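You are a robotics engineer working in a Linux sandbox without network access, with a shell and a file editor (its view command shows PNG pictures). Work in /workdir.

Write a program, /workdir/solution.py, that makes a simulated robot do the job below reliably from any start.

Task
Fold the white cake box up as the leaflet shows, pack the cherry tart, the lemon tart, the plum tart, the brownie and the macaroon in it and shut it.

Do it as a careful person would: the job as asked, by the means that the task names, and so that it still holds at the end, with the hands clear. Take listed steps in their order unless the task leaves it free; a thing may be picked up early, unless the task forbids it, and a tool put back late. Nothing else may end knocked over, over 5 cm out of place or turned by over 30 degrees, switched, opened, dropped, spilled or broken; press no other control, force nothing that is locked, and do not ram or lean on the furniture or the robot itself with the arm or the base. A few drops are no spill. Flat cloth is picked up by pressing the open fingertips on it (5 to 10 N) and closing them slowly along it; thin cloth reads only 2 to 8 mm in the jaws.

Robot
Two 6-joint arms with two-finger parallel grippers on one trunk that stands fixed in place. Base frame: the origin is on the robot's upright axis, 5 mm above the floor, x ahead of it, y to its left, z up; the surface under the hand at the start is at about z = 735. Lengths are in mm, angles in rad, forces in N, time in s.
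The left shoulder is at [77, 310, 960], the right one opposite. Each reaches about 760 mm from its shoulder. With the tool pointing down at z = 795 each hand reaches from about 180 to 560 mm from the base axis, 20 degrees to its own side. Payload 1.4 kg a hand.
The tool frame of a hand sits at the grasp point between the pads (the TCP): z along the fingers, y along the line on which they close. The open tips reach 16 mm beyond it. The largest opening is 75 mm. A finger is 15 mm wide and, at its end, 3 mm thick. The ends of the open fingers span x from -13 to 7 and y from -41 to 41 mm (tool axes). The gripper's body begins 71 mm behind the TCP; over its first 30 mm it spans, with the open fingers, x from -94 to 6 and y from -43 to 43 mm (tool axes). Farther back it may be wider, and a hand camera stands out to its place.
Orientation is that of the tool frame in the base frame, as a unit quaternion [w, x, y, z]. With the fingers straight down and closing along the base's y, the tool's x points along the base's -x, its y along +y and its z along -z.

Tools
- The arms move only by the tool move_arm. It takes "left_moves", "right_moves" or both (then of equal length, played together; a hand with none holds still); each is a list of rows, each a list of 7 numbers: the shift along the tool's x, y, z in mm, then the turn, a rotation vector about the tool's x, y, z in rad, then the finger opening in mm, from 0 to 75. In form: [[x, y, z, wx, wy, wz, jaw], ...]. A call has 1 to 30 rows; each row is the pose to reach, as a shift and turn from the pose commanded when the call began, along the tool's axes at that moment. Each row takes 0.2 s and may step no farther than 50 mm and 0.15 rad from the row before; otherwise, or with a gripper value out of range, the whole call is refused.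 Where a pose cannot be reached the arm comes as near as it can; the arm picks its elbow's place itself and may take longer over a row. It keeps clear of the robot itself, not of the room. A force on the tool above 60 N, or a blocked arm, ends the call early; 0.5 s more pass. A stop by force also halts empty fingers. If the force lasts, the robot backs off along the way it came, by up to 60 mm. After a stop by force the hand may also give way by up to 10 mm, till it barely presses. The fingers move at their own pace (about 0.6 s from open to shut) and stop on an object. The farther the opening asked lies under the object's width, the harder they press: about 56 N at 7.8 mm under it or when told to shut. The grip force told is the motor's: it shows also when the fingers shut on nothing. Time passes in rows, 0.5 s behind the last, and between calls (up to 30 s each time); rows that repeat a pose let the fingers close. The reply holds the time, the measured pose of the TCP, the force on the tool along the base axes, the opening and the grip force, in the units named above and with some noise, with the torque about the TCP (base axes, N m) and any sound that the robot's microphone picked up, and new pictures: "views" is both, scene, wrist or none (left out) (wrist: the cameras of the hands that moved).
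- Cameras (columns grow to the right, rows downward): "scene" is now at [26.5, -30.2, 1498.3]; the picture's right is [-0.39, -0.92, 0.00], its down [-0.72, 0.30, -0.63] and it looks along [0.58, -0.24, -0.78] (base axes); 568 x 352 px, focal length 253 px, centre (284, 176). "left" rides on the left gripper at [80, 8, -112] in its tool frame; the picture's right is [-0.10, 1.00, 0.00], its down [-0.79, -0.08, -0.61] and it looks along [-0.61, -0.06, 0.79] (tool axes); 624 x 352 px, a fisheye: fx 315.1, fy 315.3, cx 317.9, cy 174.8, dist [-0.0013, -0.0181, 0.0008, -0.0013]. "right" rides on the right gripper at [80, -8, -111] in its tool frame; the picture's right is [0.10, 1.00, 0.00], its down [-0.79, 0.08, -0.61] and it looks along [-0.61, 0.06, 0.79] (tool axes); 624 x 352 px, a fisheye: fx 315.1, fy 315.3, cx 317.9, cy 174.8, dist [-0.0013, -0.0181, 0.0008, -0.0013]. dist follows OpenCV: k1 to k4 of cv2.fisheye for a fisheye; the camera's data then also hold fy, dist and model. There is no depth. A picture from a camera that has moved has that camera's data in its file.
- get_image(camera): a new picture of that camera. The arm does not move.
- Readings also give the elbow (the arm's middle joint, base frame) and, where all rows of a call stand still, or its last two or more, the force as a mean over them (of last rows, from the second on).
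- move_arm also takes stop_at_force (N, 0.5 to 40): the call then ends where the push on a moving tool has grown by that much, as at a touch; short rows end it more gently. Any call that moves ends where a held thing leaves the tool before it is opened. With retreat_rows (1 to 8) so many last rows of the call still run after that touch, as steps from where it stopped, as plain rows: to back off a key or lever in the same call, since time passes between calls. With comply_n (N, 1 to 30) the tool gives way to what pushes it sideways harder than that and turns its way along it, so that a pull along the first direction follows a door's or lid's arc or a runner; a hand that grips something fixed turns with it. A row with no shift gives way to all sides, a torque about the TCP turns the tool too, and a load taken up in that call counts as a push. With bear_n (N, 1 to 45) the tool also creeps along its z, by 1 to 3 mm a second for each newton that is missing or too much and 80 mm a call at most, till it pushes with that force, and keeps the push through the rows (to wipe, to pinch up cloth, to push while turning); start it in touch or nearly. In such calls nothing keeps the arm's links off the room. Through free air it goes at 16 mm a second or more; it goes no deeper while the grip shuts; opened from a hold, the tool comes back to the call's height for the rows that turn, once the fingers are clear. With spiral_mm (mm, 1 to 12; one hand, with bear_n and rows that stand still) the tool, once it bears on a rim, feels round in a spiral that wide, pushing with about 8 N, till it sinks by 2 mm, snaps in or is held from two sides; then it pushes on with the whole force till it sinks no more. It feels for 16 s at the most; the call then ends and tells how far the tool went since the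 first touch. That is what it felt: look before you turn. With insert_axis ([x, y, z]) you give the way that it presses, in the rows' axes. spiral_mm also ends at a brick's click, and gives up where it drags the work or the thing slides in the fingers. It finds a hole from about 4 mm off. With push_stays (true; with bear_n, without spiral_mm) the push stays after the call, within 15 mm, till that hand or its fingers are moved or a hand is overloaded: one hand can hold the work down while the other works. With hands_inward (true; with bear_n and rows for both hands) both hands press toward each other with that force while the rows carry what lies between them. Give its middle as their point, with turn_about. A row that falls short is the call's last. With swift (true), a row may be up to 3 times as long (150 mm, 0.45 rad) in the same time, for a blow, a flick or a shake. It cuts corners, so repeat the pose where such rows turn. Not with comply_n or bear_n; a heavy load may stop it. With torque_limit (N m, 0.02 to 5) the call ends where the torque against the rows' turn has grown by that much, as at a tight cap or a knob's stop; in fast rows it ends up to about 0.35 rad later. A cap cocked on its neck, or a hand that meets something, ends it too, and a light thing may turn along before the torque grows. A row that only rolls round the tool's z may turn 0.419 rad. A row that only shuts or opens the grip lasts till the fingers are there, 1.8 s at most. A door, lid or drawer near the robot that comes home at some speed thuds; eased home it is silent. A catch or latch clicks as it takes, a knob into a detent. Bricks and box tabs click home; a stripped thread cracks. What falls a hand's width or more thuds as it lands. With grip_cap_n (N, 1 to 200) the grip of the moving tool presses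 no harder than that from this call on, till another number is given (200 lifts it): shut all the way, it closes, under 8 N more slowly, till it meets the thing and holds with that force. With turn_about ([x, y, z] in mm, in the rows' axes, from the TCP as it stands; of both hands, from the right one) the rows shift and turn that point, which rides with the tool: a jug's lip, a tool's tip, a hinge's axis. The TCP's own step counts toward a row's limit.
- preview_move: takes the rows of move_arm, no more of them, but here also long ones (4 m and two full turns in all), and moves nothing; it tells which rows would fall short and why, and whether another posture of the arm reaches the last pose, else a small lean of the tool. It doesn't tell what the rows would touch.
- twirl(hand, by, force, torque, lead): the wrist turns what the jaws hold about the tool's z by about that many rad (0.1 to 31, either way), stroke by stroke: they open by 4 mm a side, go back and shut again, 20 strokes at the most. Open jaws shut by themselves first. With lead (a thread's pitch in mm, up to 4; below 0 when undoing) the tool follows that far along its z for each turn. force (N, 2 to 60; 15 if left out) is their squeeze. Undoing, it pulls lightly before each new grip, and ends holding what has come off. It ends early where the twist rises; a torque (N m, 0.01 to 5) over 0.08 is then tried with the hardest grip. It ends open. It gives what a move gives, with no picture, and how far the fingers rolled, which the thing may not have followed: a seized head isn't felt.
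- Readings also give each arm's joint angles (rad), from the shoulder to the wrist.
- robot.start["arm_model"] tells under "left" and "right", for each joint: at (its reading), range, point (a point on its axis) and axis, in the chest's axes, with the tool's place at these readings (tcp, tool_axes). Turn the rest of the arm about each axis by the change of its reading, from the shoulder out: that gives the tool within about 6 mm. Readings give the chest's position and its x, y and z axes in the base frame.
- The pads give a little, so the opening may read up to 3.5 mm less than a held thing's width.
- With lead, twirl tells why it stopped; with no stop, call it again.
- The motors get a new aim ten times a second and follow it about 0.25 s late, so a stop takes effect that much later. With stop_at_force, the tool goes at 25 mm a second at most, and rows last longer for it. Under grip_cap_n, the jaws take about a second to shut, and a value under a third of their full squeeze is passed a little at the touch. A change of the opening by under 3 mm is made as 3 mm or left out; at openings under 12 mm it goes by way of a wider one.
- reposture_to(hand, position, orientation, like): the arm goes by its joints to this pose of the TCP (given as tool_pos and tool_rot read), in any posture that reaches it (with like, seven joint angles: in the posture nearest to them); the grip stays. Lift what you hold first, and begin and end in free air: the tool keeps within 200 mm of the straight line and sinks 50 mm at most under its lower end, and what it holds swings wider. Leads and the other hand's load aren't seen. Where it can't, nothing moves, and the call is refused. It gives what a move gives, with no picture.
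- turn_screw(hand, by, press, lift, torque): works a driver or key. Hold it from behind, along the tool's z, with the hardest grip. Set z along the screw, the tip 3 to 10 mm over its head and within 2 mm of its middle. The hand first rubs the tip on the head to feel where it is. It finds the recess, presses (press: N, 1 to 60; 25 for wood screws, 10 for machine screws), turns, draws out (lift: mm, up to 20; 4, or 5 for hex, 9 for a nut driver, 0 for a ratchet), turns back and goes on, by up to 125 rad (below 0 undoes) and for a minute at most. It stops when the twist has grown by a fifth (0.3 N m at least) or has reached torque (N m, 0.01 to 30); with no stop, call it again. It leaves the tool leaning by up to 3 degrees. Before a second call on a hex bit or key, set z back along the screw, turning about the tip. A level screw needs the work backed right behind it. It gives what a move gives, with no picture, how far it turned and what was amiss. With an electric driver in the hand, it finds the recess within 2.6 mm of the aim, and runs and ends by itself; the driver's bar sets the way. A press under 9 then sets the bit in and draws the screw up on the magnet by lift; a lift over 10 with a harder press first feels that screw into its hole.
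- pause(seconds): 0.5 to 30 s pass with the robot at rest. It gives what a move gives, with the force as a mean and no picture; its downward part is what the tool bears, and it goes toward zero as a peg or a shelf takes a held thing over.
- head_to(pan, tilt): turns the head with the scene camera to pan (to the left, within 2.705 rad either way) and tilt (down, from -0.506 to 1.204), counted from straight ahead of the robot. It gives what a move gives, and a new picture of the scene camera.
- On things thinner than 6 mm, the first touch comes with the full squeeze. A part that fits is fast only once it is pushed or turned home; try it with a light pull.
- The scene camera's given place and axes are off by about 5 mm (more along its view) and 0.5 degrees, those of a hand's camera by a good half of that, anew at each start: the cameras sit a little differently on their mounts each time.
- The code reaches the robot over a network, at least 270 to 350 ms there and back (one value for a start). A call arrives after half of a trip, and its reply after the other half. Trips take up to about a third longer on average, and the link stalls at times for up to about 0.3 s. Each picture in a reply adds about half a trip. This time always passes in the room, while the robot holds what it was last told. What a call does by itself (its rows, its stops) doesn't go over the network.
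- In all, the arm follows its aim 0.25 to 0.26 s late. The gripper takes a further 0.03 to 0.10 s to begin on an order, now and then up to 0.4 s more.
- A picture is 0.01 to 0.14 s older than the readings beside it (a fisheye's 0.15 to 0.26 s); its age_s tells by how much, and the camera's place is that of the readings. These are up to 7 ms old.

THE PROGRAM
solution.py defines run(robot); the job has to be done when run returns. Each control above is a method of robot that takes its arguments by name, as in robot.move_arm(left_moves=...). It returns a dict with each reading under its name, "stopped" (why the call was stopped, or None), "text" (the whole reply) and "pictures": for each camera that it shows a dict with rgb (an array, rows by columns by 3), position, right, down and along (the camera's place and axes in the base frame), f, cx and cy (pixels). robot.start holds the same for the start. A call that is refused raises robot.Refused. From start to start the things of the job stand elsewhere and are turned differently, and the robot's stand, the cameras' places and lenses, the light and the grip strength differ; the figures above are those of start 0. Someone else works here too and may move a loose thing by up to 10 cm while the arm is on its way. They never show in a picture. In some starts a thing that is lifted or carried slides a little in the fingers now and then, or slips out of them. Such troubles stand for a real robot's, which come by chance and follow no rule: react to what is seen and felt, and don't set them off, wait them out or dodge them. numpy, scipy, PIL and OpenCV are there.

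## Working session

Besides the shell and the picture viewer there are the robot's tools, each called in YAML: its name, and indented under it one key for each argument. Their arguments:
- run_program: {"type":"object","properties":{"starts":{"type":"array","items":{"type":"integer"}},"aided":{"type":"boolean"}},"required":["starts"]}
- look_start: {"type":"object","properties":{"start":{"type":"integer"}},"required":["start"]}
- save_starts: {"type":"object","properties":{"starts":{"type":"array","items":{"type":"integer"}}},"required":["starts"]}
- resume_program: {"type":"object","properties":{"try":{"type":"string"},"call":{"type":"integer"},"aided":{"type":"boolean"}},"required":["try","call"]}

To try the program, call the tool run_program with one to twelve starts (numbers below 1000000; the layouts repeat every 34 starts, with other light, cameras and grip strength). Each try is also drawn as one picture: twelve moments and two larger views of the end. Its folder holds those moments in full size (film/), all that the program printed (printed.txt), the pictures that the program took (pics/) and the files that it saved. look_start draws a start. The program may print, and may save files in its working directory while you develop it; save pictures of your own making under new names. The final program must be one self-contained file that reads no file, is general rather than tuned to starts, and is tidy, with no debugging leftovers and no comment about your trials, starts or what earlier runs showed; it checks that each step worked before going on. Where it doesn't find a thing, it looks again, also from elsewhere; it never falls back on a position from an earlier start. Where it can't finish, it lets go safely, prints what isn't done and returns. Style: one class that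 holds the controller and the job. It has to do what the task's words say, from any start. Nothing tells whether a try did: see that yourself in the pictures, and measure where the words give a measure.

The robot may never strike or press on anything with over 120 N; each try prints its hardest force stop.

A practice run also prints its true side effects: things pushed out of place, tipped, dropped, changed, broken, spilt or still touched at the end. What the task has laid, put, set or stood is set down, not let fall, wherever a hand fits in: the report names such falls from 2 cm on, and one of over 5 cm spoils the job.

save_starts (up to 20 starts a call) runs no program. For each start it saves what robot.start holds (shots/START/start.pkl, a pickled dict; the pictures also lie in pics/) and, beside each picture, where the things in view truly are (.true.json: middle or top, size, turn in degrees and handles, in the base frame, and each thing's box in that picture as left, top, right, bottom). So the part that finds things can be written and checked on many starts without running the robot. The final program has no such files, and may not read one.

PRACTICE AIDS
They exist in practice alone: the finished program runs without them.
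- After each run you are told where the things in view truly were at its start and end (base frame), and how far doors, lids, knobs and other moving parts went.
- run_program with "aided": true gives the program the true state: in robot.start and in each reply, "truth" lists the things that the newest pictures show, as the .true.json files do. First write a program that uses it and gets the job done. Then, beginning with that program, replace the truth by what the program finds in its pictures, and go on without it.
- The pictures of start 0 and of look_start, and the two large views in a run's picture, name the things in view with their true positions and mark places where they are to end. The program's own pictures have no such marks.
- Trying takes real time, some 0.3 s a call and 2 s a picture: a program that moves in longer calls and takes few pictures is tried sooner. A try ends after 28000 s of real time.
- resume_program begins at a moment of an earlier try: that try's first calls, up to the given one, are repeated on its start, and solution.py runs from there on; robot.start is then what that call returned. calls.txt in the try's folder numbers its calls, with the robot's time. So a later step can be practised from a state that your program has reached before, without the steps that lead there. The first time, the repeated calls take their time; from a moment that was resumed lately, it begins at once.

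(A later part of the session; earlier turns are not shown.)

```bash
cd /workdir/dev; ./nt.sh 175_152 40 175; echo; ./nt.sh 175_154 130 280
```

```text
 45 level -3.0 P37 10,10,9,7,-3
 46 bend sideR plan 36 lift 54 20.8
 47 see 0.92 sideR=8 moved [-3.4 -1.3 0.1] ERR sideR 8/18
 49 bend sideR plan 63 jaw 40 w 43 g 8.9
 50 see 0.92 sideR=38 moved [3.7 -1.6 -0.7] 
 52 bend sideR plan 163 jaw 12 w 13 g 8.2
 53 see 0.86 sideR=81 ERR fearR 0/-6 ERR bearR 0/-6
 55 bend sideR plan 163 jaw 13 w 14 g 3.7
 56 see 0.89 sideR=90 ERR fearR 0/-20 ERR bearR 0/-20
 56 SLIDE [469.5 15.5 180.8] -> [460. -100. 169.]
 56 grip (sideR r+1/0/0 0) 13 of 13
 58 see 0.92 moved [-3.4 1.4 -0.1] ERR fearR 0/-20 ERR bearR 0/-20
 61 see 0.91 ERR fearR 0/-20 ERR bearR 0/-20
 61 FOLD THE OTHER SIDE UP (sideL r+1/50/0) room 30 cpu 6
 63 see 0.68 
 69 level -3.0 P30 11,11,11,11,-9
 70 bend sideL plan 29 lift 63 17.7
 71 see 0.68 sideL=12 moved [4.6 -0.2 -0.3] ERR bearR 0/-20
 73 bend sideL plan 67 jaw 39 w 42 g 7.3
 74 see 0.70 sideL=26 moved [-15.1 0.5 -0.7] 
 75 bend sideL plan 90 jaw 39 w 40 g 0.0
 76 see 0.67 sideL=48 ERR bearR 0/-20
 78 bend sideL plan 163 jaw 13 w 14 g 6.0
 79 see 0.61 sideL=79 ERR bearR 0/-20
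 81 bend sideL plan 163 jaw 13 w 13 g 5.9
 82 see 0.61 sideL=83 ERR bearR 0/-20
 84 bend sideL plan 163 jaw 13 w 13 g 6.1
 85 see 0.59 sideL=84 ERR bearR 0/-20
 85 FOLD THE RIGHT BACK EAR IN ((left 0 -115 -90 38 75) r+1/0/20) room 42 cpu 0
 89 see 0.66 ERR fearR 0/-20 ERR bearR 0/-20
 91 see 0.79 ERR fearR 0/-20 ERR bearR 0/-20
 93 see 0.74 sideR=74 bearR=12 moved [5.1 -0.9 1.3] ERR fearR 0/-11 ERR bearR 12/-46
 94 see 0.70 ERR fearR 0/-11 ERR bearR 12/-46
 96 see 0.73 sideR=74 bearR=16 ERR fearR 0/-11 ERR bearR 16/-64
 97 see 0.71 ERR fearR 0/-11 ERR bearR 16/-64
 99 see 0.75 sideR=74 bearR=28 ERR fearR 0/-11 ERR bearR 28/-76
 99 FAIL an ear springs back too far ['fold_ear:1415']
103 see 0.88 sideR=60 bearR=6 ERR bearR 6/-76
104 see 0.78 sideR=74 bearR=6 ERR fearR 0/-11 ERR bearR 6/-76
104 FOLD THE RIGHT BACK EAR IN ((left 0 -115 -90 38 75) r+1/0/30) room 42 cpu 0
107 see 0.65 ERR fearR 0/-11 ERR bearR 6/-76
109 see 0.78 ERR fearR 0/-11 ERR bearR 6/-76
111 see 0.78 sideR=74 bearR=22 ERR fearR 0/-11 ERR bearR 22/-78
112 see 0.73 ERR fearR 0/-11 ERR bearR 22/-78
114 see 0.78 sideR=74 bearR=22 ERR fearR 0/-11 ERR bearR 22/-81
115 see 0.73 ERR fearR 0/-11 ERR bearR 22/-81
117 see 0.80 sideR=74 bearR=24 ERR fearR 0/-11 ERR bearR 24/-81
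117 FAIL an ear springs back too far ['fold_ear:1415']
121 see 0.87 sideR=60 bearR=6 ERR bearR 6/-81
122 see 0.83 sideR=75 bearR=2 ERR fearR 0/-11 ERR bearR 2/-81
122 FOLD THE RIGHT BACK EAR IN ((left -45 -115 -60 25 75) r+1/0/10) room 22 cpu 0
123 see 0.60 ERR fearR 0/-11 ERR bearR 2/-81
125 see 0.76 ERR fearR 0/-11 ERR bearR 2/-81
127 see 0.78 sideR=74 bearR=34 ERR fearR 0/-11 ERR bearR 34/-83
128 see 0.70 ERR fearR 0/-11 ERR bearR 34/-83
130 see 0.79 sideR=74 bearR=34 ERR fearR 0/-11 ERR bearR 34/-83
131 see 0.69 ERR fearR 0/-11 ERR bearR 34/-83
133 see 0.78 sideR=74 bearR=34 ERR fearR 0/-11 ERR bearR 34/-84
133 FAIL an ear springs back too far ['fold_ear:1415']
137 see 0.92 sideR=61 bearR=4 ERR bearR 4/-84
138 see 0.77 sideR=74 bearR=6 ERR fearR 0/-11 ERR bearR 6/-84
138 FOLD THE RIGHT BACK EAR IN ((right -45 190 60 25 75) l-1/0/30) room 23 cpu 1
139 see 0.67 ERR bearR 6/-84
142 see 0.65 ERR bearR 6/-84
144 see 0.62 sideR=76 bearR=92 ERR fearR 0/-11 ERR bearR 92/-84
148 FOLD THE LEFT BACK EAR IN ((left 0 -115 -90 38 75) r-1/0/20) room 42 cpu 0
150 see 0.63 ERR fearR 0/-11 ERR bearR 92/-84
152 see 0.55 moved [-1. -3.3 0.3] ERR fearR 0/-11
154 see 0.65 sideL=84 bearL=90 ERR fearR 0/-11 ERR bearR 92/-84
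157 FOLD THE RIGHT FRONT EAR IN ((right 0 115 90 38 75) l-1/0/20) room 41 cpu 0
158 see 0.70 ERR bearR 92/-84
160 see 0.78 ERR fearR 0/-11 ERR bearR 92/-84
162 see 0.75 sideR=75 fearR=81 ERR bearR 92/-84
165 SLIDE [456.5 -101.7 167.7] -> [460. -25. 193.]
165 grip (sideR r+1/0/0 0) 15 of 15
166 see 0.83 ERR bearR 92/-84
169 see 0.72 moved [2.9 4. -0.5] ERR sideR 75/82 ERR bearR 92/-84
169 FOLD THE LEFT FRONT EAR IN ((right 0 115 90 38 75) l+1/0/20) room 22 cpu 19
170 see 0.63 moved [-2.2 -6.8 -0.5] ERR sideR 76/82 ERR bearR 92/-84
172 see 0.69 ERR bearR 92/-83
174 see 0.78 sideL=85 fearL=83 ERR bearR 92/-83

132 level -3.0 P24 10,9,9,9,2
134 bend top plan 58 lift 48 1.0
135 see 0.90 top=10 
136 bend top plan 59 jaw 51 w 54 g 6.1
137 see 0.89 top=17 
138 bend top plan 68 jaw 48 w 50 g 6.4
139 see 0.89 top=21 
140 bend top plan 73 jaw 47 w 48 g 0.0
141 see 0.88 top=31 
142 bend top plan 91 jaw 39 w 40 g 0.1
143 see 0.85 top=42 
145 bend top plan 135 jaw 24 w 26 g 0.0
146 see 0.80 top=69 
146 FOLD THE FRONT WALL UP r+1/0/0 room 45 cpu 0
147 bend front plan 41 jaw 42 w 42 g 6.5
148 see 0.74 front=16 
149 bend front plan 70 jaw 44 w 48 g 5.4
150 see 0.82 front=34 
150 SLIDE [355.2 -130.8 176.2] -> [385. -175. 185.]
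150 grip (sideR r+1/0/0 0) 13 of 13
151 see 0.71 
154 see 0.70 moved [-4. 4.6 0.1] ERR front 32/25
154 ROLL THE INNER WALL OVER AND LOCK ITS TABS (r+1/-50/8 l+1/45/0) room 5 cpu 68
157 bend front plan 84 jaw 52 w 53 g 0.0
158 see 0.76 top=70 ERR fearR 93/88
159 [[-45, 37], [1, -5]] -43 F [-1. 8. 19.] w 59.1 g 0.0 [91, 83, 9, 107, 105, 88, 88] [384.0, -173.0, 743.0] 0 tab -37.2/41.0
160 [[-44, 36], [1, -5]] -43 F [-1. 9. 20.] w 58.7 g 0.1 [91, 86, 6, 107, 106, 89, 89] [384.0, -173.0, 743.0] 0 tab -37.2/40.4
161 [[-23, -7], [3, -15]] -17 F [-1. 6. 29.] w 25.3 g 16.7 [90, 99, 55, 90, 90, 92, 92] [384.0, -173.0, 743.0] 0 tab -61.3/4.1
162 [[-25, 5], [1, -3]] -18 F [-5. 4. 9.] w 24.9 g 14.2 [90, 99, 56, 90, 90, 92, 92] [384.0, -173.0, 743.0] 0 tab -61.8/4.1
163 [[-33, 9], [1, 7]] -3 F [2. -2. -2.] w 32.2 g 2.1 [88, 98, 50, 90, 90, 91, 92] [384.0, -173.0, 743.0] 0 tab -57.3/7.6
164 [[-32, 17], [3, 16]] -3 F [2. -4. -2.] w 32.1 g 1.0 [88, 97, 46, 90, 90, 91, 92] [384.0, -173.0, 743.0] 0 tab -54.8/9.8
165 [[-19, 16], [3, 15]] -3 F [0. -1. -0.] w 19.7 g 52.9 [88, 96, 62, 90, 90, 91, 92] [384.0, -173.0, 743.0] 0 tab -64.0/4.0
166 !! left hand out of reach, approached as far as the arm can: row 8 (row 8: the arm would meet the other arm; short by 12.0 mm and 0.07 rad) squeeze_home
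166 FAIL a move ended early (out of reach) ['double_wall:1564', 'squeeze_home:1525', 'move:488']
168 !! left hand out of reach, approached as far as the arm can: row 5 (row 5: joint 4 at its end (1 is at the shoulder); short by 13.0 mm and 0.017 rad) park
174 see 0.88 front=51 inner=24 ERR sideR 88/83
175 see 0.81 front=53 inner=18 ERR sideR 88/83 ERR fearR 92/82
175 ROLL THE INNER WALL OVER AND LOCK ITS TABS (r+1/-50/8 l+1/45/0) room 5 cpu 0
176 see 0.84 ERR fearR 92/82
178 bend front plan 84 jaw 61 w 62 g 0.0
179 see 0.77 top=80 
180 [[-43, 35], [2, -5]] -42 F [-0. 7. 19.] w 58.2 g 0.1 [84, 63, 42, 89, '-', 83, 84] [382.0, -172.0, 743.0] 0 tab -43.8/39.7
181 [[-45, 37], [2, -5]] -42 F [2. 6. 21.] w 60.8 g 0.0 [72, 64, 37, 90, '-', 81, 82] [382.0, -173.0, 743.0] 0 tab -53.4/51.0
182 !! stopped in row 21 (left hand): the held thing left the tool; the commanded roll_down
183 !! stopped in row 2 (left hand): the held thing left the tool; the commanded p roll_down
184 [[-19, -8], [5, -15]] -15 F [1. -1. 30.] w 22.5 g 0.1 [88, 53, 108, 89, '-', 89, 89] [378.0, -174.0, 743.0] 0 tab -67.4/8.1
185 [[-23, 3], [2, -4]] -16 F [2. -1. 11.] w 22.8 g 0.8 [88, 59, 102, 89, '-', 89, 89] [378.0, -174.0, 743.0] 0 tab -67.0/7.6
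186 [[-32, 8], [2, 6]] -2 F [5. -7. -1.] w 32.2 g 3.0 [86, 59, 88, 89, '-', 89, 89] [378.0, -174.0, 743.0] 0 tab -58.8/13.4
187 [[-31, 11], [4, 10]] -2 F [1. -4. -3.] w 32.1 g 1.8 [86, 59, 88, 89, '-', 89, 89] [378.0, -174.0, 743.0] 0 tab -59.1/13.1
188 [[-31, 12], [3, 11]] -2 F [4. -7. 2.] w 32.2 g 1.5 [86, 59, 88, 89, '-', 89, 89] [378.0, -174.0, 743.0] 0 tab -59.1/13.1
189 [[-31, 16], [4, 15]] -2 F [2. -5. -3.] w 32.1 g 1.5 [86, 59, 89, 89, '-', 89, 89] [378.0, -174.0, 743.0] 0 tab -59.3/13.0
190 [[-11, 14], [0, 13]] -2 F [2. -5. -1.] w 8.7 g 55.5 [90, 70, 110, 90, '-', 88, 89] [379.0, -174.0, 743.0] 0 tab -80.2/3.3
191 [[-11, 12], [1, 12]] 1 F [-2. 0. 3.] w 9.4 g 5.5 [90, 71, 109, 90, '-', 88, 89] [379.0, -174.0, 743.0] 0 tab -80.1/3.2
192 [[-12, 13], [4, 13]] 1 F [-2. 3. 0.] w 13.4 g 0.4 [90, 70, 108, 90, '-', 88, 89] [379.0, -174.0, 743.0] 0 tab -78.7/3.4
193 [[-11, 13], [0, 13]] -2 F [4. -7. 0.] w 8.5 g 56.1 [90, 68, 112, 90, '-', 88, 88] [379.0, -174.0, 743.0] 0 tab -80.2/3.5
194 [[-12, 12], [0, 12]] 1 F [0. 0. 3.] w 9.2 g 5.5 [90, 70, 110, 90, '-', 88, 88] [379.0, -174.0, 743.0] 0 tab -80.1/3.4
195 [[-16, 13], [1, 13]] 0 F [1. -3. 1.] w 14.1 g 4.8 [90, 71, 101, 90, '-', 88, 88] [379.0, -174.0, 743.0] 0 tab -74.3/3.7
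196 [[-12, 13], [0, 13]] -2 F [1. -3. -0.] w 8.8 g 35.7 [90, 69, 111, 90, '-', 88, 88] [379.0, -174.0, 743.0] 0 tab -80.1/3.4
197 [[-12, 12], [-1, 12]] 1 F [-4. 5. 3.] w 8.5 g 34.7 [90, 70, 110, 90, '-', 88, 88] [379.0, -174.0, 743.0] 0 tab -80.2/3.3
198 [[-15, 14], [1, 14]] 0 F [2. -5. -0.] w 13.9 g 1.3 [89, 70, 103, 90, '-', 88, 88] [379.0, -174.0, 743.0] 0 tab -75.1/3.8
199 [[-12, 14], [0, 14]] -2 F [3. -6. 0.] w 8.8 g 32.0 [90, 69, 111, 90, '-', 88, 88] [379.0, -175.0, 743.0] 0 tab -80.2/3.4
200 [[-11, 13], [0, 13]] 1 F [1. -2. 3.] w 8.7 g 31.9 [90, 70, 111, 90, '-', 88, 88] [379.0, -175.0, 743.0] 0 tab -80.2/3.3
201 [[-15, 12], [0, 12]] 0 F [-2. 3. -1.] w 12.7 g 0.5 [90, 70, 105, 90, '-', 88, 88] [379.0, -175.0, 743.0] 0 tab -76.8/3.5
202 see 0.70 front=63 inner=36 ERR front 63/55 ERR fearR 90/85
202 [[-30, 41], [47, 46]] 4 F [4. -7. -4.] w 75.0 g 0.1 [55, 54, 64, 85, '-', 86, 86] [379.0, -175.0, 743.0] 0 tab -66.6/46.7
209 FAIL the tabs did not click home ['double_wall:1570']
210 see 0.88 front=53 inner=10 
211 see 0.85 front=51 inner=32 ERR fearR 90/84
211 ROLL THE INNER WALL OVER AND LOCK ITS TABS (r+1/-50/8 l+1/45/0) room 5 cpu 1
213 see 0.86 ERR fearR 90/84
214 bend front plan 84 jaw 59 w 59 g 0.0
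215 see 0.69 top=80 
216 [[-43, 36], [3, -5]] -42 F [-1. 7. 21.] w 59.2 g 0.0 [85, 50, 62, 89, '-', 83, 84] [379.0, -175.0, 743.0] 0 tab -45.2/35.6
217 [[-43, 36], [3, -5]] -42 F [1. 8. 21.] w 59.5 g 0.1 [80, 49, 58, 105, '-', 84, 83] [379.0, -175.0, 743.0] 0 tab -48.1/42.2
218 [[-20, -8], [4, -15]] -17 F [1. 5. 30.] w 22.4 g 0.1 [89, 56, 104, 89, '-', 87, 87] [379.0, -175.0, 743.0] 0 tab -67.0/7.6
219 [[-24, 4], [0, -3]] -18 F [4. -2. 11.] w 22.7 g 0.2 [88, 61, 99, 89, '-', 87, 87] [379.0, -175.0, 743.0] 0 tab -66.8/7.2
220 [[-33, 10], [1, 9]] -3 F [3. -7. -3.] w 31.9 g 1.3 [87, 61, 85, 89, '-', 87, 87] [379.0, -175.0, 743.0] 0 tab -58.0/12.9
221 [[-31, 15], [3, 13]] -2 F [3. -5. -4.] w 32.1 g 1.8 [87, 61, 86, 89, '-', 87, 87] [379.0, -175.0, 743.0] 0 tab -58.2/12.7
222 [[-9, 14], [2, 13]] -2 F [2. -5. -0.] w 8.5 g 55.5 [90, 68, 112, 90, '-', 88, 88] [379.0, -175.0, 743.0] 0 tab -80.2/3.5
223 [[-10, 13], [2, 13]] 1 F [2. -4. -0.] w 9.2 g 5.9 [90, 69, 111, 90, '-', 88, 88] [379.0, -175.0, 743.0] 0 tab -80.2/3.5
224 [[-14, 14], [2, 14]] 0 F [0. -1. 0.] w 13.4 g 2.1 [90, 69, 104, 90, '-', 88, 88] [379.0, -175.0, 743.0] 0 tab -75.1/3.7
225 [[-9, 14], [2, 14]] -2 F [2. -6. 0.] w 8.8 g 29.1 [90, 69, 111, 90, '-', 88, 88] [379.0, -175.0, 743.0] 0 tab -80.2/3.5
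226 [[-10, 13], [1, 13]] 1 F [-2. 5. 2.] w 8.7 g 28.2 [90, 69, 111, 90, '-', 88, 88] [379.0, -175.0, 743.0] 0 tab -80.2/3.4
227 [[-13, 16], [2, 16]] 0 F [2. -6. -1.] w 13.0 g 2.3 [89, 70, 104, 90, '-', 88, 88] [379.0, -175.0, 743.0] 0 tab -75.6/3.7
228 [[-9, 17], [2, 16]] -2 F [4. -8. 1.] w 8.7 g 52.2 [90, 69, 111, 90, '-', 88, 88] [379.0, -175.0, 743.0] 0 tab -80.2/3.5
229 [[-10, 15], [1, 15]] 1 F [-0. 0. 3.] w 9.2 g 6.2 [90, 70, 110, 90, '-', 88, 88] [379.0, -175.0, 743.0] 0 tab -80.2/3.4
230 [[-14, 17], [2, 17]] 1 F [-2. 3. -0.] w 13.6 g 1.8 [89, 70, 103, 90, '-', 88, 88] [379.0, -175.0, 743.0] 0 tab -74.9/3.8
231 [[-9, 17], [2, 17]] -2 F [3. -7. 0.] w 8.5 g 55.9 [90, 69, 111, 90, '-', 88, 88] [380.0, -175.0, 743.0] 0 tab -80.2/3.5
232 [[-10, 15], [1, 15]] 1 F [-2. 3. 3.] w 9.2 g 5.3 [90, 70, 110, 90, '-', 88, 88] [380.0, -175.0, 743.0] 0 tab -80.2/3.4
233 [[-12, 14], [4, 14]] 1 F [-2. 4. -1.] w 13.3 g 0.1 [90, 70, 108, 90, '-', 88, 88] [380.0, -175.0, 743.0] 0 tab -78.6/3.4
234 see 0.92 front=90 inner=102 ERR top 88/70
234 [[-21, 43], [56, 50]] 5 F [1. -1. -4.] w 75.0 g 0.1 [90, 70, 108, 90, '-', 88, 88] [380.0, -175.0, 743.0] 0 tab -78.5/3.4
238 see 0.86 ERR top 89/70
240 [[-7, 81], [-7, 81]] -12 F [6. -10. 1.] w 75.0 g 0.2 [90, 71, 106, 90, '-', 88, 88] [380.0, -175.0, 743.0] 0 tab -77.8/3.4
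240 FAIL the tabs did not click home ['double_wall:1570']
242 see 0.91 front=90 inner=102 
243 see 0.69 front=88 inner=103 ERR top 89/71
243 ROLL THE INNER WALL OVER AND LOCK ITS TABS (r+1/-50/8 l+1/45/0) room 5 cpu 1
245 see 0.79 ERR top 89/71
247 [[-25, 9], [10, 9]] -1 F [-2. 2. -2.] w 32.1 g 0.0 [90, 71, 106, 90, '-', 88, 88] [380.0, -175.0, 743.0] 0 tab -77.8/3.4
248 [[-27, 19], [8, 19]] -1 F [2. -4. -2.] w 32.1 g 0.1 [90, 71, 106, 90, '-', 88, 88] [380.0, -175.0, 743.0] 0 tab -77.8/3.4
249 [[-11, 18], [0, 18]] -2 F [4. -7. 2.] w 8.4 g 55.9 [90, 70, 110, 90, '-', 88, 88] [380.0, -180.0, 746.0] 2 tab -80.2/3.4
250 [[-11, 17], [0, 17]] 0 F [-3. 4. 3.] w 9.2 g 5.8 [90, 71, 109, 90, '-', 88, 88] [380.0, -179.0, 743.0] 0 tab -80.1/3.2
251 [[-13, 17], [3, 17]] 1 F [3. -6. 1.] w 13.3 g 0.0 [90, 70, 108, 90, '-', 88, 88] [380.0, -179.0, 743.0] 0 tab -78.7/3.4
252 [[-10, 17], [1, 17]] -2 F [1. -0. 1.] w 8.4 g 56.2 [90, 70, 110, 90, '-', 88, 88] [380.0, -178.0, 746.0] 2 tab -80.2/3.3
253 [[-9, 16], [3, 16]] 1 F [3. -4. 3.] w 9.2 g 5.6 [90, 71, 109, 90, '-', 88, 88] [380.0, -175.0, 743.0] 0 tab -80.1/3.2
254 [[-10, 14], [6, 15]] 1 F [-2. 2. 0.] w 13.3 g 0.5 [90, 70, 108, 90, '-', 88, 88] [380.0, -175.0, 743.0] 0 tab -78.7/3.4
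255 [[-7, 15], [3, 14]] -2 F [3. -4. -0.] w 8.4 g 56.1 [90, 70, 110, 90, '-', 88, 88] [379.0, -175.0, 746.0] 1 tab -80.3/3.4
256 [[-5, 13], [7, 13]] 2 F [-1. 4. 4.] w 9.4 g 5.3 [90, 71, 109, 90, '-', 88, 88] [377.0, -172.0, 743.0] 0 tab -80.2/3.2
257 [[-10, 15], [6, 15]] 1 F [1. -2. 1.] w 13.4 g 0.5 [90, 70, 108, 90, '-', 88, 88] [378.0, -173.0, 743.0] 0 tab -78.6/3.4
258 [[-7, 15], [4, 15]] -2 F [3. -6. -1.] w 8.4 g 55.3 [90, 68, 112, 90, '-', 88, 88] [378.0, -174.0, 745.0] 1 tab -80.2/3.6
259 [[-5, 14], [6, 14]] 2 F [2. -3. 4.] w 9.4 g 5.4 [90, 70, 110, 90, '-', 88, 88] [377.0, -173.0, 743.0] 0 tab -80.2/3.4
260 [[-12, 16], [5, 16]] 1 F [2. -3. 0.] w 14.3 g 5.5 [89, 72, 100, 90, '-', 88, 88] [377.0, -174.0, 744.0] 0 tab -74.0/3.7
261 !! stopped in row 2 (left hand): the held thing left the tool; the commanded p squeeze_home
262 see 0.85 front=48 inner=27 ERR front 48/55 ERR fearR 90/85
262 [[-38, 71], [39, 72]] 1 F [-0. -0. -1.] w 75.0 g 0.1 [55, 54, 64, 85, '-', 86, 86] [377.0, -174.0, 743.0] 0 tab -66.5/46.6
268 FAIL the tabs did not click home ['double_wall:1570']
268 END t 1089 cpu 178
```

```bash
cd /workdir/dev; cat p4_fold.py
```

```text
    # ------------------------------------------------------------------ placing fingers at a crease

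    def crease(self, name, along=0.):
        """A frame on the underside of a panel's crease: x along it, y away from the parent, z up from the parent."""
        parent, point, away, _ = PANELS[name]
        R = np.array([[away[1], -away[0], 0], [*away, 0], UP]).T
        return self.box() @ self.panel_poses()[parent] @ pose(R, [*point, 0]) @ pose(p=[along, 0, 0])

    def swung(self, name, angle):
        """The motion that swings a panel up about its crease."""
        return self.crease(name) @ pose(about([1, 0, 0], angle)) @ inverse(self.crease(name))

    @staticmethod
    def fingertip(frame, stance, point, tilt, jaw, force=(0, 0), offset=0.):
        """The end of the fingers at a point (out, up) from a crease, exerting a force (out, up) there.

        The jaws close across the crease, and the tilt raises the outer finger. The offset tells how far
        outward from the middle of the jaws the point lies.
        """
        R = about([1, 0, 0], tilt)
        point, force = np.array([stance.along, *point]), frame[:3, 1:3] @ force
        M = (frame @ pose(R @ about([0, 1, 0], -stance.flip * stance.pitch), point + .1 * abs(stance.pitch) * R[:, 2])
             @ pose(np.diag([-stance.flip, stance.flip, -1.]), [0, -offset, 0]) @ pose(p=-TIP))
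        return Way(M, float(np.clip(jaw, 0, 75)), np.r_[force, np.cross(apply(frame, point) - M[:3, 3], force)])

    def astride(self, frame, stance, inset, tilt, jaw, height=0., press=0., share=0., shove=0.):
        """The inner fingertip on the card inside a crease, the outer one beyond it, where it bears a share of the press."""
        way = self.fingertip(frame, stance, (-inset - 2.5, CARD + height), tilt, jaw, (-shove, -press), -jaw / 2 - 2.5)
        return way._replace(push=way.push - np.r_[0, 0, 0, share * press * jaw * frame[:3, 0]])

    @staticmethod
    def stances(hands, alongs, pitches):
        """All stances of these kinds, those from early in each list first."""
        stances = [Stance(*kind) for kind in product(hands, (1, -1), alongs, pitches)]
        return sorted(stances, key=lambda s: 3 * hands.index(s.hand) + .7 * alongs.index(s.along) + 2 * pitches.index(s.pitch))

    def hover(self, hand, make, views='both'):
        """Brings a hand to the waypoint that make() gives and looks, till the box is seen to have stayed."""
        for _ in range(4):
            way = make()
            self.see(self.travel(hand, way.pose, way.jaw, hold=2, views=views, grip=200))
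            if np.linalg.norm(gap(way.pose, make().pose) * [1, 1, .3, 100, 100, 100]) < 15:
                return
        raise Trouble('the box keeps moving')

    # ------------------------------------------------------------------ bending a flap against a braced finger

    def profile(self, name):
        """Length and angle of a flap out to the corner that a finger takes; how far out and up the flap reaches."""
        poses = self.panel_poses()
        to_crease = inverse(self.crease(name)) @ self.box()
        chain = {'top': ('top', 'inner'), 'front': ('front', 'top', 'inner')}.get(name, (name,))
        ends = [apply(to_crease @ poses[part], [*(np.add(PANELS[part][1], LENGTH[part] * np.array(PANELS[part][2]))), CARD / 2])
                for part in chain]
        y, z = ends[int(name == 'top' or name == 'front' and self.angle(name) < FLAT)][1:] - [0, CARD / 2]
        return np.hypot(y, z), np.degrees(np.arctan2(z, y)), max(0., *(end[1] for end in ends)), max(end[2] for end in ends)

    @staticmethod
    def stroke(length, inset, start, target):
        """Tilts, jaw openings and flap angles of a stroke.

        The hand first rolls the flap up without sliding on its edge; if the flap is then steep enough
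        to slide, the jaws close on to the target.
        """
        def edge(angle, tilt):
            """The opening at which the outer finger touches the flap, and how far up the finger its edge lies."""
            root = polar(CARD / 2, angle - 90 - tilt) + polar(inset + 2.5, -tilt) + polar(CARD / 2, -90 - tilt)
            end = root + polar(length, angle - tilt)
            at_tip = root[0] + (end[0] - root[0]) * np.clip(-root[1] / (end[1] - root[1] + 1e-9), 0, 1)
            return max(end[0], at_tip if angle > 90 else 0) - 2.5, end[1]

        first = -np.degrees(np.arctan2(CARD, length + inset + 6)) if start < FLAT else 0.
        path, angle, grip = [], start, edge(start, first)[1]
        for tilt in np.linspace(first, TILT, 9):
            while angle < min(target, 88 + tilt) and edge(angle + .5, tilt)[1] <= grip:
                angle += .5
            path.append((tilt, edge(angle, tilt)[0], angle))
        if angle > STEEP:
            path += [(TILT, edge(step, TILT)[0], step) for step in np.linspace(angle, target, int(abs(target - angle) / 9) + 2)[1:]]
        return path

    def flap_stance(self, name, alongs=None):
        frame, points = self.crease(name), self.obstacles(box=False)

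        def room(stance):
            at = partial(self.astride, frame, stance, 36)
            ways = [self.astride(frame, stance, 22, HEEL, 75, press=PRESS, share=.5), at(TILT, 18, press=PRESS),
                    at(TILT, 60, press=PRESS), at(0, 75, 90 if name == 'front' else 75)]
            least = self.room(stance.hand, ways, points)
            return least + 12 * (least > 8 and not stance.pitch)

        alongs = alongs or {'side': (0, -25, 25, -50, 50), 'wing': (0, -25, 25), 'flap': (0, -25, 25)}.get(name[:4], (0,))
        return self.roomiest(self.stances(('right', 'left'), alongs, (0, 12, 22)), room)

    def side_stance(self, pick):
        """Of the sides still to be folded, the one that pick (max or min) takes by its room."""
        names = sorted(('sideR', 'sideL'), key=self.angle)
        plans = {name: self.flap_stance(name) for name in names[:1 + int(self.angle(names[1]) < 74)]}
        name = pick(sorted(plans, reverse=True), key=lambda each: min(plans[each][0], AMPLE))
        return plans[name][0], (name, plans[name][1])

    def level_on(self, hand, at, axis):
        """Rolls a pressing hand from its outer fingertip towards the inner one. Returns the tilt at which both bear."""
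        most = -np.inf
        for tilt in np.arange(HEEL, 1.5, .7):
            moment = axis @ self.move(**{hand: [at(tilt)]})[hand + '_moment']
            most = max(most, moment)
            if moment < most - .6:
                return tilt - .35
        return HEEL + 1 if most < 0 else -2.

    def approach(self, name, stance, target):
        """Brings a hand over a flap. Returns the stroke to make and the maker of its waypoints."""
        def plan():
            length, start, extent, height = self.profile(name)
            inset = min(48. if name == 'front' else 36., 68 - extent)
            at = partial(self.astride, self.crease(name), stance, inset)
            return at(0, 75, max(height + 20, 58)), self.stroke(length, inset, max(0., start), target + start - self.angle(name)), at

        off = np.linalg.norm(gap(self.goal[stance.hand].pose, plan()[0].pose) * [1, 1, .3, 100, 100, 100])
        if off > 25 or stance.hand in self.adrift:
            self.hover(stance.hand, lambda: plan()[0])
        return plan()

    def prise(self, name, stance, misses):
        """Lifts a flat flap by friction on its edge, with the outer fingertip starting on the table. Returns as bend does.

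        The top of the front wall is pinched gently, or the crease next to it would bend in its stead.
        """
        def bearable(press):
            way = at(HEEL, 75, press=press, share=.5)
            return self.off_trunk(hand, way) > 2 and (press <= PRESS + 6 or self.give(hand, self.joints(hand), way.push)[1] < .19)

        above, ((_, width, start), *path), at = self.approach(name, stance, 90)
        hand, gentle, spare = stance.hand, name == 'top', at.args[2] - 10
        pinch, gentle_pinch, most, shove = PRISES[misses]
        press = next((press for press in np.arange(most - 6 * gentle, PRESS, -3) if bearable(press)), PRESS)
        pressing, shove = partial(at, jaw=75, press=press, share=.5), shove - 3 * self.slippery
        self.move(**{hand: [above, at(HEEL, 75, 10), at(HEEL, 75, 2)._replace(speed=30), pressing(HEEL)]}, speed=100)
        first = self.level_on(hand, pressing, self.crease(name)[:3, 0])
        ways = [pressing(first + 6.5 * part, share=.5 - .2 * part, shove=shove * min(6 * part, 1))._replace(jaw=width - spare)
                for part in np.linspace(-.25, 1, 21).clip(0) ** 1.5]
        path = [point for point in path if first + 7 < point[0] and (gentle or abs(stance.along) > 90 or point[0] < 17)]
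        ways += [pressing(tilt, jaw=jaw, share=.35 * (1 - tilt / TILT), shove=shove)._replace(jaw=jaw - spare) for tilt, jaw, _ in path]
        self.move(**{hand: ways}, speed=20, grip=gentle_pinch if gentle else pinch)
        return path[-1][2] - start + self.angle(name), at

    def bend(self, name, stance, target):
        """One stroke on a flap that stands off the table; it stays held. Returns the angle planned and the maker of the waypoints."""
        above, ((_, width, start), *path), at = self.approach(name, stance, target)
        _, last_jaw, last_angle = path[-1]
        reached, low = last_angle - start + self.angle(name), name not in ('front', 'top') and start < 20
        through, spare = reached > target - 3, 9 + 9 * low
        ways = [above._replace(speed=100), at(0, 75, 11)._replace(speed=100), at(0, 75, -1)._replace(speed=30), at(0, 75, press=PRESS),
                *[at(0, width, press=PRESS)._replace(jaw=width - spare)] * 5]
        for tilt, jaw, angle in path:
            pinch = jaw - spare * (angle < last_angle - 5 or not through)
            way = at(tilt, jaw, press=PRESS, shove=-1.5 * self.slippery)
            ways.append(way._replace(jaw=float(np.clip(pinch, last_jaw * through, 75))))
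        self.move(**{stance.hand: ways}, speed=45 - 15 * low, hold=8 if through else 1, grip=8 if name == 'top' else 13 + 2 * low)
        return reached, at

    def unbend(self, hand, at, height):
        """Lets a bent flap go, rises and takes pictures."""
        jaw, tilt = self.reading[hand + '_gripper_width'], np.degrees(np.linalg.norm(gap(at(0, 75).pose, self.goal[hand].pose)[3:]))
        ways = [at(tilt - 4, min(jaw + 15, 75), press=PRESS), at(tilt / 2, min(max(jaw + 15, 65), 75), press=PRESS / 2),
                at(0, 75, press=8), at(0, 75, 3), at(0, 75, height)]
        return self.move(**{hand: ways}, speed=90, hold=2, grip=200, views='both')

    def stroke_flap(self, name, stance, misses):
        """Prises a flap up or bends it on, lets it go and sees where it rests. Once the card has slid, strokes hold it back."""
        before = self.angle(name)
        if name != 'front' and before < FLAT + 9 * (misses > 0):
            reached, at = self.prise(name, stance, misses)
        else:
            reached, at = self.bend(name, stance, FOLDS[name.rstrip('RL')][0])
        drift = gap(self.tool(stance.hand), self.goal[stance.hand].pose)[:3] @ self.crease(name)[:3, 1]
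        self.slippery |= drift > 20 and not misses
        reply = self.unbend(stance.hand, at, 90 if name == 'front' else 65)
        ears = [NAMES[index] for index in self.carried(name)[1:]] if abs(stance.along) > 90 else []
        self.loosen(**{name: (max(before, SET * (min(reached, 150) - FLEX)), 8)})
        self.see(reply, name, *ears, highest=self.angle(name) + 16)

    def coax(self, name):
        """Lifts a flap on whose edge the fingers slip: by tipping the box if a wall stands to take it by, else by an ear."""
        self.stubborn |= name != 'top'
        if self.angle(HANDLES[name][0]) > 70:
            return self.tip_box(name, self.room_for(self.tip_stances, name))
        for misses in (1, 1, 2):
            if self.angle(name) < FLAT:
                stance = self.room_for(self.flap_stance, name, (108, -104) if name == 'sideR' else (-108, 104))
                self.call_up(stance.hand)
                self.stroke_flap(name, stance._replace(along=stance.along + 5 * stance.flip * (stance.pitch > 0)), misses)

    def fold_flap(self, name, stance):
        """Strokes a flap till it is seen to rest steeply enough. The stance is chosen anew when the box has slid."""
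        _, wanted, enough = FOLDS[name.rstrip('RL')]
        misses, coaxings, place = 0, 2 * (name in HANDLES and self.failures != 2), self.x[PLACE]
        self.call_up(stance.hand)
        for _ in range(18):
            before = self.angle(name)
            if before >= (enough if misses else wanted) or misses == len(PRISES):
                break
            if coaxings and before < 5 and (misses > 1 or self.stubborn):
                self.coax(name)
                stance, coaxings = None, coaxings - 1
            else:
                if not stance or np.linalg.norm((self.x[PLACE] - place) * [1, 1, 150]) > 25:
                    stance, place = self.room_for(self.flap_stance, name), self.x[PLACE]
                    self.call_up(stance.hand)
                self.stroke_flap(name, stance, misses)
            misses = (misses + 1) * (self.angle(name) < before + 2)
        if self.angle(name) < enough:
            raise Trouble('a flap springs back too far')

    # ------------------------------------------------------------------ holding the card down

    def holding(self, hold, height=0., press=0.):
        """Both fingertips on the card, or at a height above it."""
        frame = self.box() @ pose(about(UP, hold.heading), [hold.u, hold.v, CARD])
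        return self.fingertip(frame, Stance(hold.hand, -1, 0, hold.pitch), (0, height), 0, hold.jaw, (0, -press))

    def hold_room(self, hold, points, other, apart=0.):
        """The room for a hold while the other hand is at a waypoint; the hands are to keep so far apart besides."""
        held = self.holding(hold, 0, PRESS)
        least = self.room(hold.hand, [held], points, other) if self.ease(hold.hand, self.holding(hold, 65)) > 0 else -1
        if least > 0:
            least = min(least, cdist(self.arm_points(hold.hand, held)[0], self.arm_points(OTHER[hold.hand], other)[0]).min() - apart)
        return least

    def hold_down(self, hold, press=PRESS):
        at = partial(self.holding, hold)
        self.hover(hold.hand, lambda: at(65))
        self.move(**{hold.hand: [at(65), at(6), at(-1)._replace(speed=30), at(0, press)]}, speed=100, hold=1)

    def lift_off(self, hand):
        """Stops pressing, opens the jaws if they grip, and parks the hand."""
        way, width = self.goal[hand], self.reading[hand + '_gripper_width']
        jaw = min(width + 18, 75.) if width > 3 else way.jaw
        if way.push.any() or jaw > way.jaw + 3:
            self.move(**{hand: [way._replace(jaw=jaw), way._replace(jaw=jaw, push=way.push / 6), Way(way.pose, jaw)]}, hold=1)
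        self.park(hand)

    # ------------------------------------------------------------------ bending a flat flap by tipping the box
< truncated lines 246-308 >
...lf.astride(frame, stance._replace(along=sense * (83.2 + beyond)), inner, 0, inner + outer, height)

        pinch = 6.5 if name.startswith('bear') else 22.5
        end = 36 + .6 * stance.pitch if stance.flip == sense else 52 - .3 * stance.pitch
        path = finer([(-17 - flare, 29 + flare, end), (2 - flare, 10 + flare, end), (16, 10 + flare, end - 6),
                      (28, 10 + flare, end - 21), (33, 9 + flare, 5), (28, 4, -18), (pinch, 1.5, -28)], 3)
        away = finer([path[-1], (30, 2, -24), (52, 2, -20)], 3)
        return (at(*path[0], 62), [at(*point) for point in path],
                [at(*point) for point in away] + [at(52, 16, -20), at(52, 16, -20, 62), at(37, 38, 5, 75)])

    def ear_stances(self, name):
        """A stance at the ear for one hand, and a hold on the card for the other."""
        points, ways, holds = self.obstacles(box=False), {}, {}
        aside = -45 * np.sign(PANELS[name][1][0])
        places = {'left': (-60, -115) if name.startswith('bear') else (-162,),
                  'right': (190,) if name.startswith('bear') else (60, 115)}
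        for hand, heading in zip(HANDS, (-90, 90)):
            options = [Hold(hand, u, v, heading + turn, pitch)
                       for pitch, u, v, turn in product((38, 25), (0, aside), places[hand], (0, -30, 30)) if v > -160 or not turn]
            holds[OTHER[hand]] = options
        alone, chosen = {}, {}

        def hold_room(stance, hold):
            held = self.holding(hold, 0, PRESS)
            if hold not in alone:
                alone[hold] = self.room(hold.hand, [held, self.holding(hold, 65)], points)
            return min(alone[hold], self.room(stance.hand, ways[stance], points, held) - 8) if alone[hold] > 0 else alone[hold]

        def room(stance):
            above, sweep, away = self.ear_ways(name, stance)
            ways[stance] = [away[-3], away[-1], *sweep[::6], above]
            least = self.room(stance.hand, ways[stance], points)
            if least > 0:
                least, chosen[stance] = self.roomiest(holds[stance.hand], partial(hold_room, stance))
            return least

        least, stance = self.roomiest(self.stances(('right', 'left'), [0], (20, 30, 10)), room)
        return least, (chosen.get(stance), stance)

    def fold_ear(self, name, choice):
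        hold, stance = choice
        hand, enough = stance.hand, 85 if name.startswith('bear') else 66
        for each in HANDS:
            self.calibrate(each)
        self.park(hand)
        self.hold_down(hold)
        for _ in range(3):
            if self.angle(name) < enough:
                self.hover(hand, lambda: self.ear_ways(name, stance)[0])
                above, sweep, away = self.ear_ways(name, stance)
                self.move(**{hand: [above] + sweep}, speed=60, hold=5, grip=10)
                reply = self.move(**{hand: away}, speed=80, hold=2, grip=200, views='both')
                self.loosen(**{name: (enough + 8, 8)})
                self.see(reply, PANELS[name][0], name)
        if self.angle(name) < enough:
            raise Trouble('an ear springs back too far')
        self.park(hand)
        self.lift_off(hold.hand)

    # ------------------------------------------------------------------ the front wall

    def roll_ways(self, stance):
        """With the outer fingertip braced at the front wall's foot, the inner one levels the inner wall and rolls it over."""
        frame = self.crease('front')

        def at(lean, jaw, foot=(4, 0), force=(0, 0)):
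            return self.fingertip(frame, stance, foot, -lean, jaw, force, jaw / 2 + 2.5)

        path = finer([(62, 60), (51, 57), (42, 60), (35, 54), (30, 47), (26, 39), (22, 31), (17, 23)], 3)
        level = [at(*path[0], (32, 8)), at(*path[0], (8, 1)), at(*path[0], force=(-5, -8)),
                 *(at(*point, force=(-9, -13)) for point in path[:7]), at(*path[6], force=(-8, -20))]
        return at(56, 60, (62, 40)), level, [at(*point, force=(-5, -30)) for point in path[6:]]

    def upright(self, stance):
        """The room and the stance for the same hand when it stands upright over the front wall, which may give way."""
        return self.roomiest([stance._replace(pitch=stance.pitch + more) for more in (0, 8, 16, 24)], lambda option: min(
            self.ease(stance.hand, self.fingertip(self.crease('front'), option, point, 0, 40)) for point in ((-14, 8), (-4, 70))))

    def roll_stances(self):
        """Stances of the hand that holds the front wall up and of the one that rolls the inner wall over.

        Where the holder's fingers widen towards a side wall, it has to lean well away from that.
        """
        frame, points = self.crease('front'), self.obstacles(box=False)

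        def room(pair):
            holder, roller = pair
            at = partial(self.astride, frame, holder, 34)
            held = at(TILT + 4, 52, press=PRESS)
            least = self.room(holder.hand, [held, at(0, 75, press=PRESS), at(0, 75, 90)], points)
            if least < 0:
                return least
            above, level, roll = self.roll_ways(roller)
            return min(least, self.room(roller.hand, [above, *level[:2], *roll[::5]], points, held), self.upright(roller)[0])

        return self.roomiest([(holder, roller) for roller in self.stances(['left'], (45, -45), (0, 12, 24))
                              for holder in self.stances(['right'], [-50 * np.sign(roller.along)], (12, 22, 8))
                              if holder.pitch > 8 or holder.flip * holder.along < 0], room)

    def level_inner_wall(self, holder, roller):
        """Brings the rolling hand on to the wall that the other holds up. The box gives way a little, as both hands feel."""
        above = self.roll_ways(roller)[0]
        self.see(self.travel(roller.hand, above.pose, above.jaw, hold=2, views='both'), 'top')
        above, level, _ = self.roll_ways(roller)
        pivot = apply(self.tool(holder.hand), TIP)
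        self.move(**{roller.hand: [above] + level}, speed=60, hold=1)
        shift = apply(self.tool(holder.hand), TIP) - pivot
        tips = apply(self.tool(roller.hand), TIP + np.outer([-.5, .5], [0, level[-1].jaw, 0])) - shift
        turn = min(0., apply(inverse(self.crease('front')), tips)[:, 1].max()) / (roller.along - holder.along)
        self.x[PLACE] = *(pivot + shift + rotation(turn * UP) @ (self.x[:3] - pivot))[:2], self.x[5] + turn

    def roll_down(self, holder, roller):
        """One hand holds the front wall up while the other rolls the inner wall down over the ears, and stays there."""
        hand = roller.hand
        self.park(hand)
        _, held = self.bend('front', holder, FOLDS['front'][0])
        self.loosen(front=(81, 3), fearR=(93, 6), fearL=(93, 6))
        self.level_inner_wall(holder, roller); rep(self,'left','front',*WATCH)
        _, level, roll = self.roll_ways(roller)
        held = partial(self.astride, self.crease('front'), *held.args[1:])
        back, jaw = partial(self.astride, self.crease('front'), holder, 48), self.goal[holder.hand].jaw + 4
        ways = [held(TILT, jaw, press=PRESS), held(TILT, jaw, press=3), held(TILT - 2, jaw, 2), back(20, 69, 2),
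                back(20, 69, press=PRESS), back(TILT, 60, press=PRESS)]
        self.move(**{holder.hand: ways}, speed=50, hold=2, grip=10); rep(self,'left','front',*WATCH)
        for _ in range(3):
            try:
                self.move(**{hand: roll}, speed=45, hold=3, grip=40); rep(self,'left','front',*WATCH)
            except Trouble:  # The jolt of the wall snapping over can halt the arms.
                self.move(**{hand: roll[-1:], holder.hand: ways[-1:]}, speed=45, hold=3); rep(self,'left','front',*WATCH)
            if self.reading[hand + '_gripper_width'] < roll[-1].jaw + 6:
                break
            undo = [way._replace(push=way.push / 5) for way in roll[-1:] * 3 + roll[::-2]]
            self.move(**{hand: undo + level[-2:]}, speed=45, hold=3); rep(self,'left','front',*WATCH)
        else:
            self.move(**{hand: level[::-1]}, speed=60)
            raise Trouble('the inner wall does not roll over')
        self.hold_middle(holder, roller)

    def hold_middle(self, holder, roller):
        """The holding hand lets the front wall go and holds the floor down in its middle, out of the other hand's way."""
        back, middle = (partial(self.astride, self.crease('front'), holder, inset, TILT, 75) for inset in (48, 95))
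        ways = [*[back(press=PRESS)] * 3, back(press=6), back(4), back(20), middle(20), middle(-1)._replace(speed=40), middle(press=14)]
        rolled = self.goal[roller.hand]
        self.move(**{roller.hand: [rolled._replace(push=rolled.push / 3)], holder.hand: ways}, speed=80); rep(self,'left','front',*WATCH)
        self.loosen(**LOCKED)

    def squeeze_home(self, stance):
        """The jaws squeeze and rock the double wall till its tabs are over their slots, then ease off and let them sink in.

        The fingertips stay well above the floor, or the inner one would get caught in a slot.
        """
        def at(height, tilt, jaw, press=0., out=-3.4):
            return self.fingertip(frame, stance, (out, height), tilt, jaw, (0, -press))

        hand, frame = stance.hand, self.crease('front')
        for height in range(16, 46, 5):
            self.move(**{hand: [at(height, -2, 32, out=-12)]}, speed=70, hold=1); rep(self,'left','front',*WATCH)
            if apply(inverse(frame) @ self.tool(hand), TIP)[2] > 13:
                break
        for _ in range(4):
            self.move(**{hand: [at(15, -2, 0)]}, speed=70, hold=6, grip=200); rep(self,'left','front',*WATCH)
            for _ in range(3):
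                if self.reading[hand + '_gripper_width'] > 9.5:
                    rocking = ((-7, 5), (-7, 5), (0, 15), (10, 20), (10, 20), (10, 20), (0, 5))
                    ways = [at(15, tilt, 0, press) for tilt, press in rocking]
                    self.move(**{hand: [way for way in ways if self.solve(hand, way.pose, leeway=.1) is not None]}, speed=45, hold=1); rep(self,'left','front',*WATCH)
            for jaw, press in ((0, 3), (13, 0)):
                self.move(**{hand: [at(14, 1, 0, press), at(14, 1, jaw, press)]}, hold=4, grip=1); rep(self,'left','front',*WATCH)
            if self.clicks > 1:
                break
        ways = [*[at(14, 0, 13)] * 2, *[at(14, 0, 75)] * 5, at(70, 0, 75)]
        self.see(self.move(**{hand: ways}, speed=80, hold=2, grip=9, views='both'), 'front', 'inner'); rep(self,'left','front',*WATCH)

    def press_home(self):
        """Both open fingertips press on the top of the double wall, over its tabs, if a hand has room for that."""
        def room(option):
            return self.room(option.hand, [self.holding(option, 42, 15), self.holding(option, 75)], points)

        points = self.obstacles(box=False)
        least, hold = self.roomiest([Hold(hand, 0, -80, heading, pitch)
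                                     for pitch, hand, heading in product((0, 12, 24), HANDS, (90, -90))], room)
        if least > 0:
            self.park(OTHER[hold.hand])
            self.hover(hold.hand, lambda: self.holding(hold, 75))
            ways = [self.holding(hold, 75)]
            for v in (-79, -83, -75):
                at = partial(self.holding, hold._replace(v=v))
                ways += [at(52), at(42)._replace(speed=30), *[at(42, 17)] * 4, at(42), at(55)]
            self.move(**{hold.hand: ways + ways[:1]}, speed=80); rep(self,hold.hand,'front',*WATCH)

    def double_wall(self, pair):
        """Rolls the inner wall down, if it is not, and locks its tabs in the floor."""
        def over(height):
            return self.fingertip(self.crease('front'), stance, (-12, height), 0, 50)

        holder, roller = pair
        stance = self.upright(roller)[1]
        if self.clicks < 2:
            if self.angle('front') + self.angle('top') + self.angle('inner') > 245:
                self.park(holder.hand)
                self.hover(roller.hand, lambda: over(70))
                self.move(**{roller.hand: [over(70), over(16)]}, speed=80)
            else:
                self.roll_down(holder, roller)
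            self.squeeze_home(self.upright(roller)[1] or stance)
            self.park(roller.hand)
            self.lift_off(holder.hand)
        if self.clicks or self.angle('front') > 80:
            self.press_home()
        if self.clicks < 2:
            raise Trouble('the tabs did not click home')
        self.loosen(**LOCKED)
        self.rims = self.rim_points(locked=True)

    # ------------------------------------------------------------------ the back wall

    def raise_ways(self, wing, stance):
        """A hand takes the lid by a wing, swings it up about the back crease, lets it back to where it rests and leaves."""
        def at(angle, lift=0., jaw=0., height=11.):
            frame = self.swung('back', max(0., angle - self.angle('back'))) @ self.crease(wing)
            return self.fingertip(frame, stance, (0, height), 0, jaw, (0, lift))

        swing = finer([(0, 0), (12, 7), (28, 7), (56, 4), (85, 4), (85, 4), (60, 2), (35, 0)], 3)
        return [at(0, 0, 40, 62), at(0, 0, 40), *[at(0)] * 8], [at(*point) for point in swing], [*[at(35, 0, 36)] * 4, at(35, 0, 36, 70)]

    def raise_stances(self):
        """A hold on the floor for the left hand, and a wing with a stance at it for the right one."""
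        points, chosen = self.obstacles(box=False), {}

        def room(option):
            take, swing, leave = self.raise_ways(*option)
            least = self.room('right', [take[0], *swing[::6], leave[-1]], points)
            if least > 0:
                aside = -30 * np.sign(PANELS[option[0]][1][0])
                holds = [Hold('left', aside, v, heading, pitch) for v in (40, 25) for pitch in (30, 38) for heading in (-90, -75, -60, -120)]
                own, chosen[option] = self.roomiest(holds, lambda hold: self.hold_room(hold, points, swing[12]))
                least = min(least, own)
            return least

        options = [(wing, Stance('right', -side, along * side, -backward))
                   for backward, along in product((33, 24), (9, 30)) for wing, side in (('wingR', 1), ('wingL', -1))]
        least, option = self.roomiest(options, room)
        return least, (chosen.get(option), option)

    def raise_back(self, choice):
        hold, option = choice
        self.park('right')
        self.hold_down(hold)
        self.hover('right', lambda: self.raise_ways(*option)[0][0])
        take, swing, leave = self.raise_ways(*option)
        self.move(right=take + swing, speed=60, grip=30)
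        reply = self.move(right=leave, speed=80, hold=2, grip=200, views='both')
        self.loosen(back=(35, 8))
        self.see(reply, 'back')
        if self.angle('back') + self.angle('lid') < 27:
            raise Trouble('the back wall did not come up')
        self.park('right')
        self.lift_off('left')
```

```bash
cd /workdir/dev; sed -n 296,312p p4_fold.py; rm -f /tmp/*.png; python3 ov.py 3 1 175_158:r:245 175_158:r:246 175_158:l:266 175_158:r:275 175_158:s:271 175_158:s:243 2>&1 | tail -3
```

```text
        above = self.vantage(hold.hand, self.crease(name)[:3, 3], 200)
        self.see(self.travel(hold.hand, above, 75., hold=2, views='both'), name, highest=50)

    # ------------------------------------------------------------------ the ears

    def ear_ways(self, name, stance):
        """The back of the inner finger hooks the ear round, the jaws pinch it to its side wall and let it go."""
        side = PANELS[name][0]
        frame, sense = self.crease(side), -np.prod(np.sign(PANELS[name][1]))
        flare = LENGTH[side] * np.cos(np.radians(np.clip(self.angle(side), 75, 90)))

        def at(inner, outer, beyond, height=12):
            return self.astride(frame, stance._replace(along=sense * (83.2 + beyond)), inner, 0, inner + outer, height)

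        pinch = 6.5 if name.startswith('bear') else 22.5
        end = 36 + .6 * stance.pitch if stance.flip == sense else 52 - .3 * stance.pitch
        path = finer([(-17 - flare, 29 + flare, end), (2 - flare, 10 + flare, end), (16, 10 + flare, end - 6),
```

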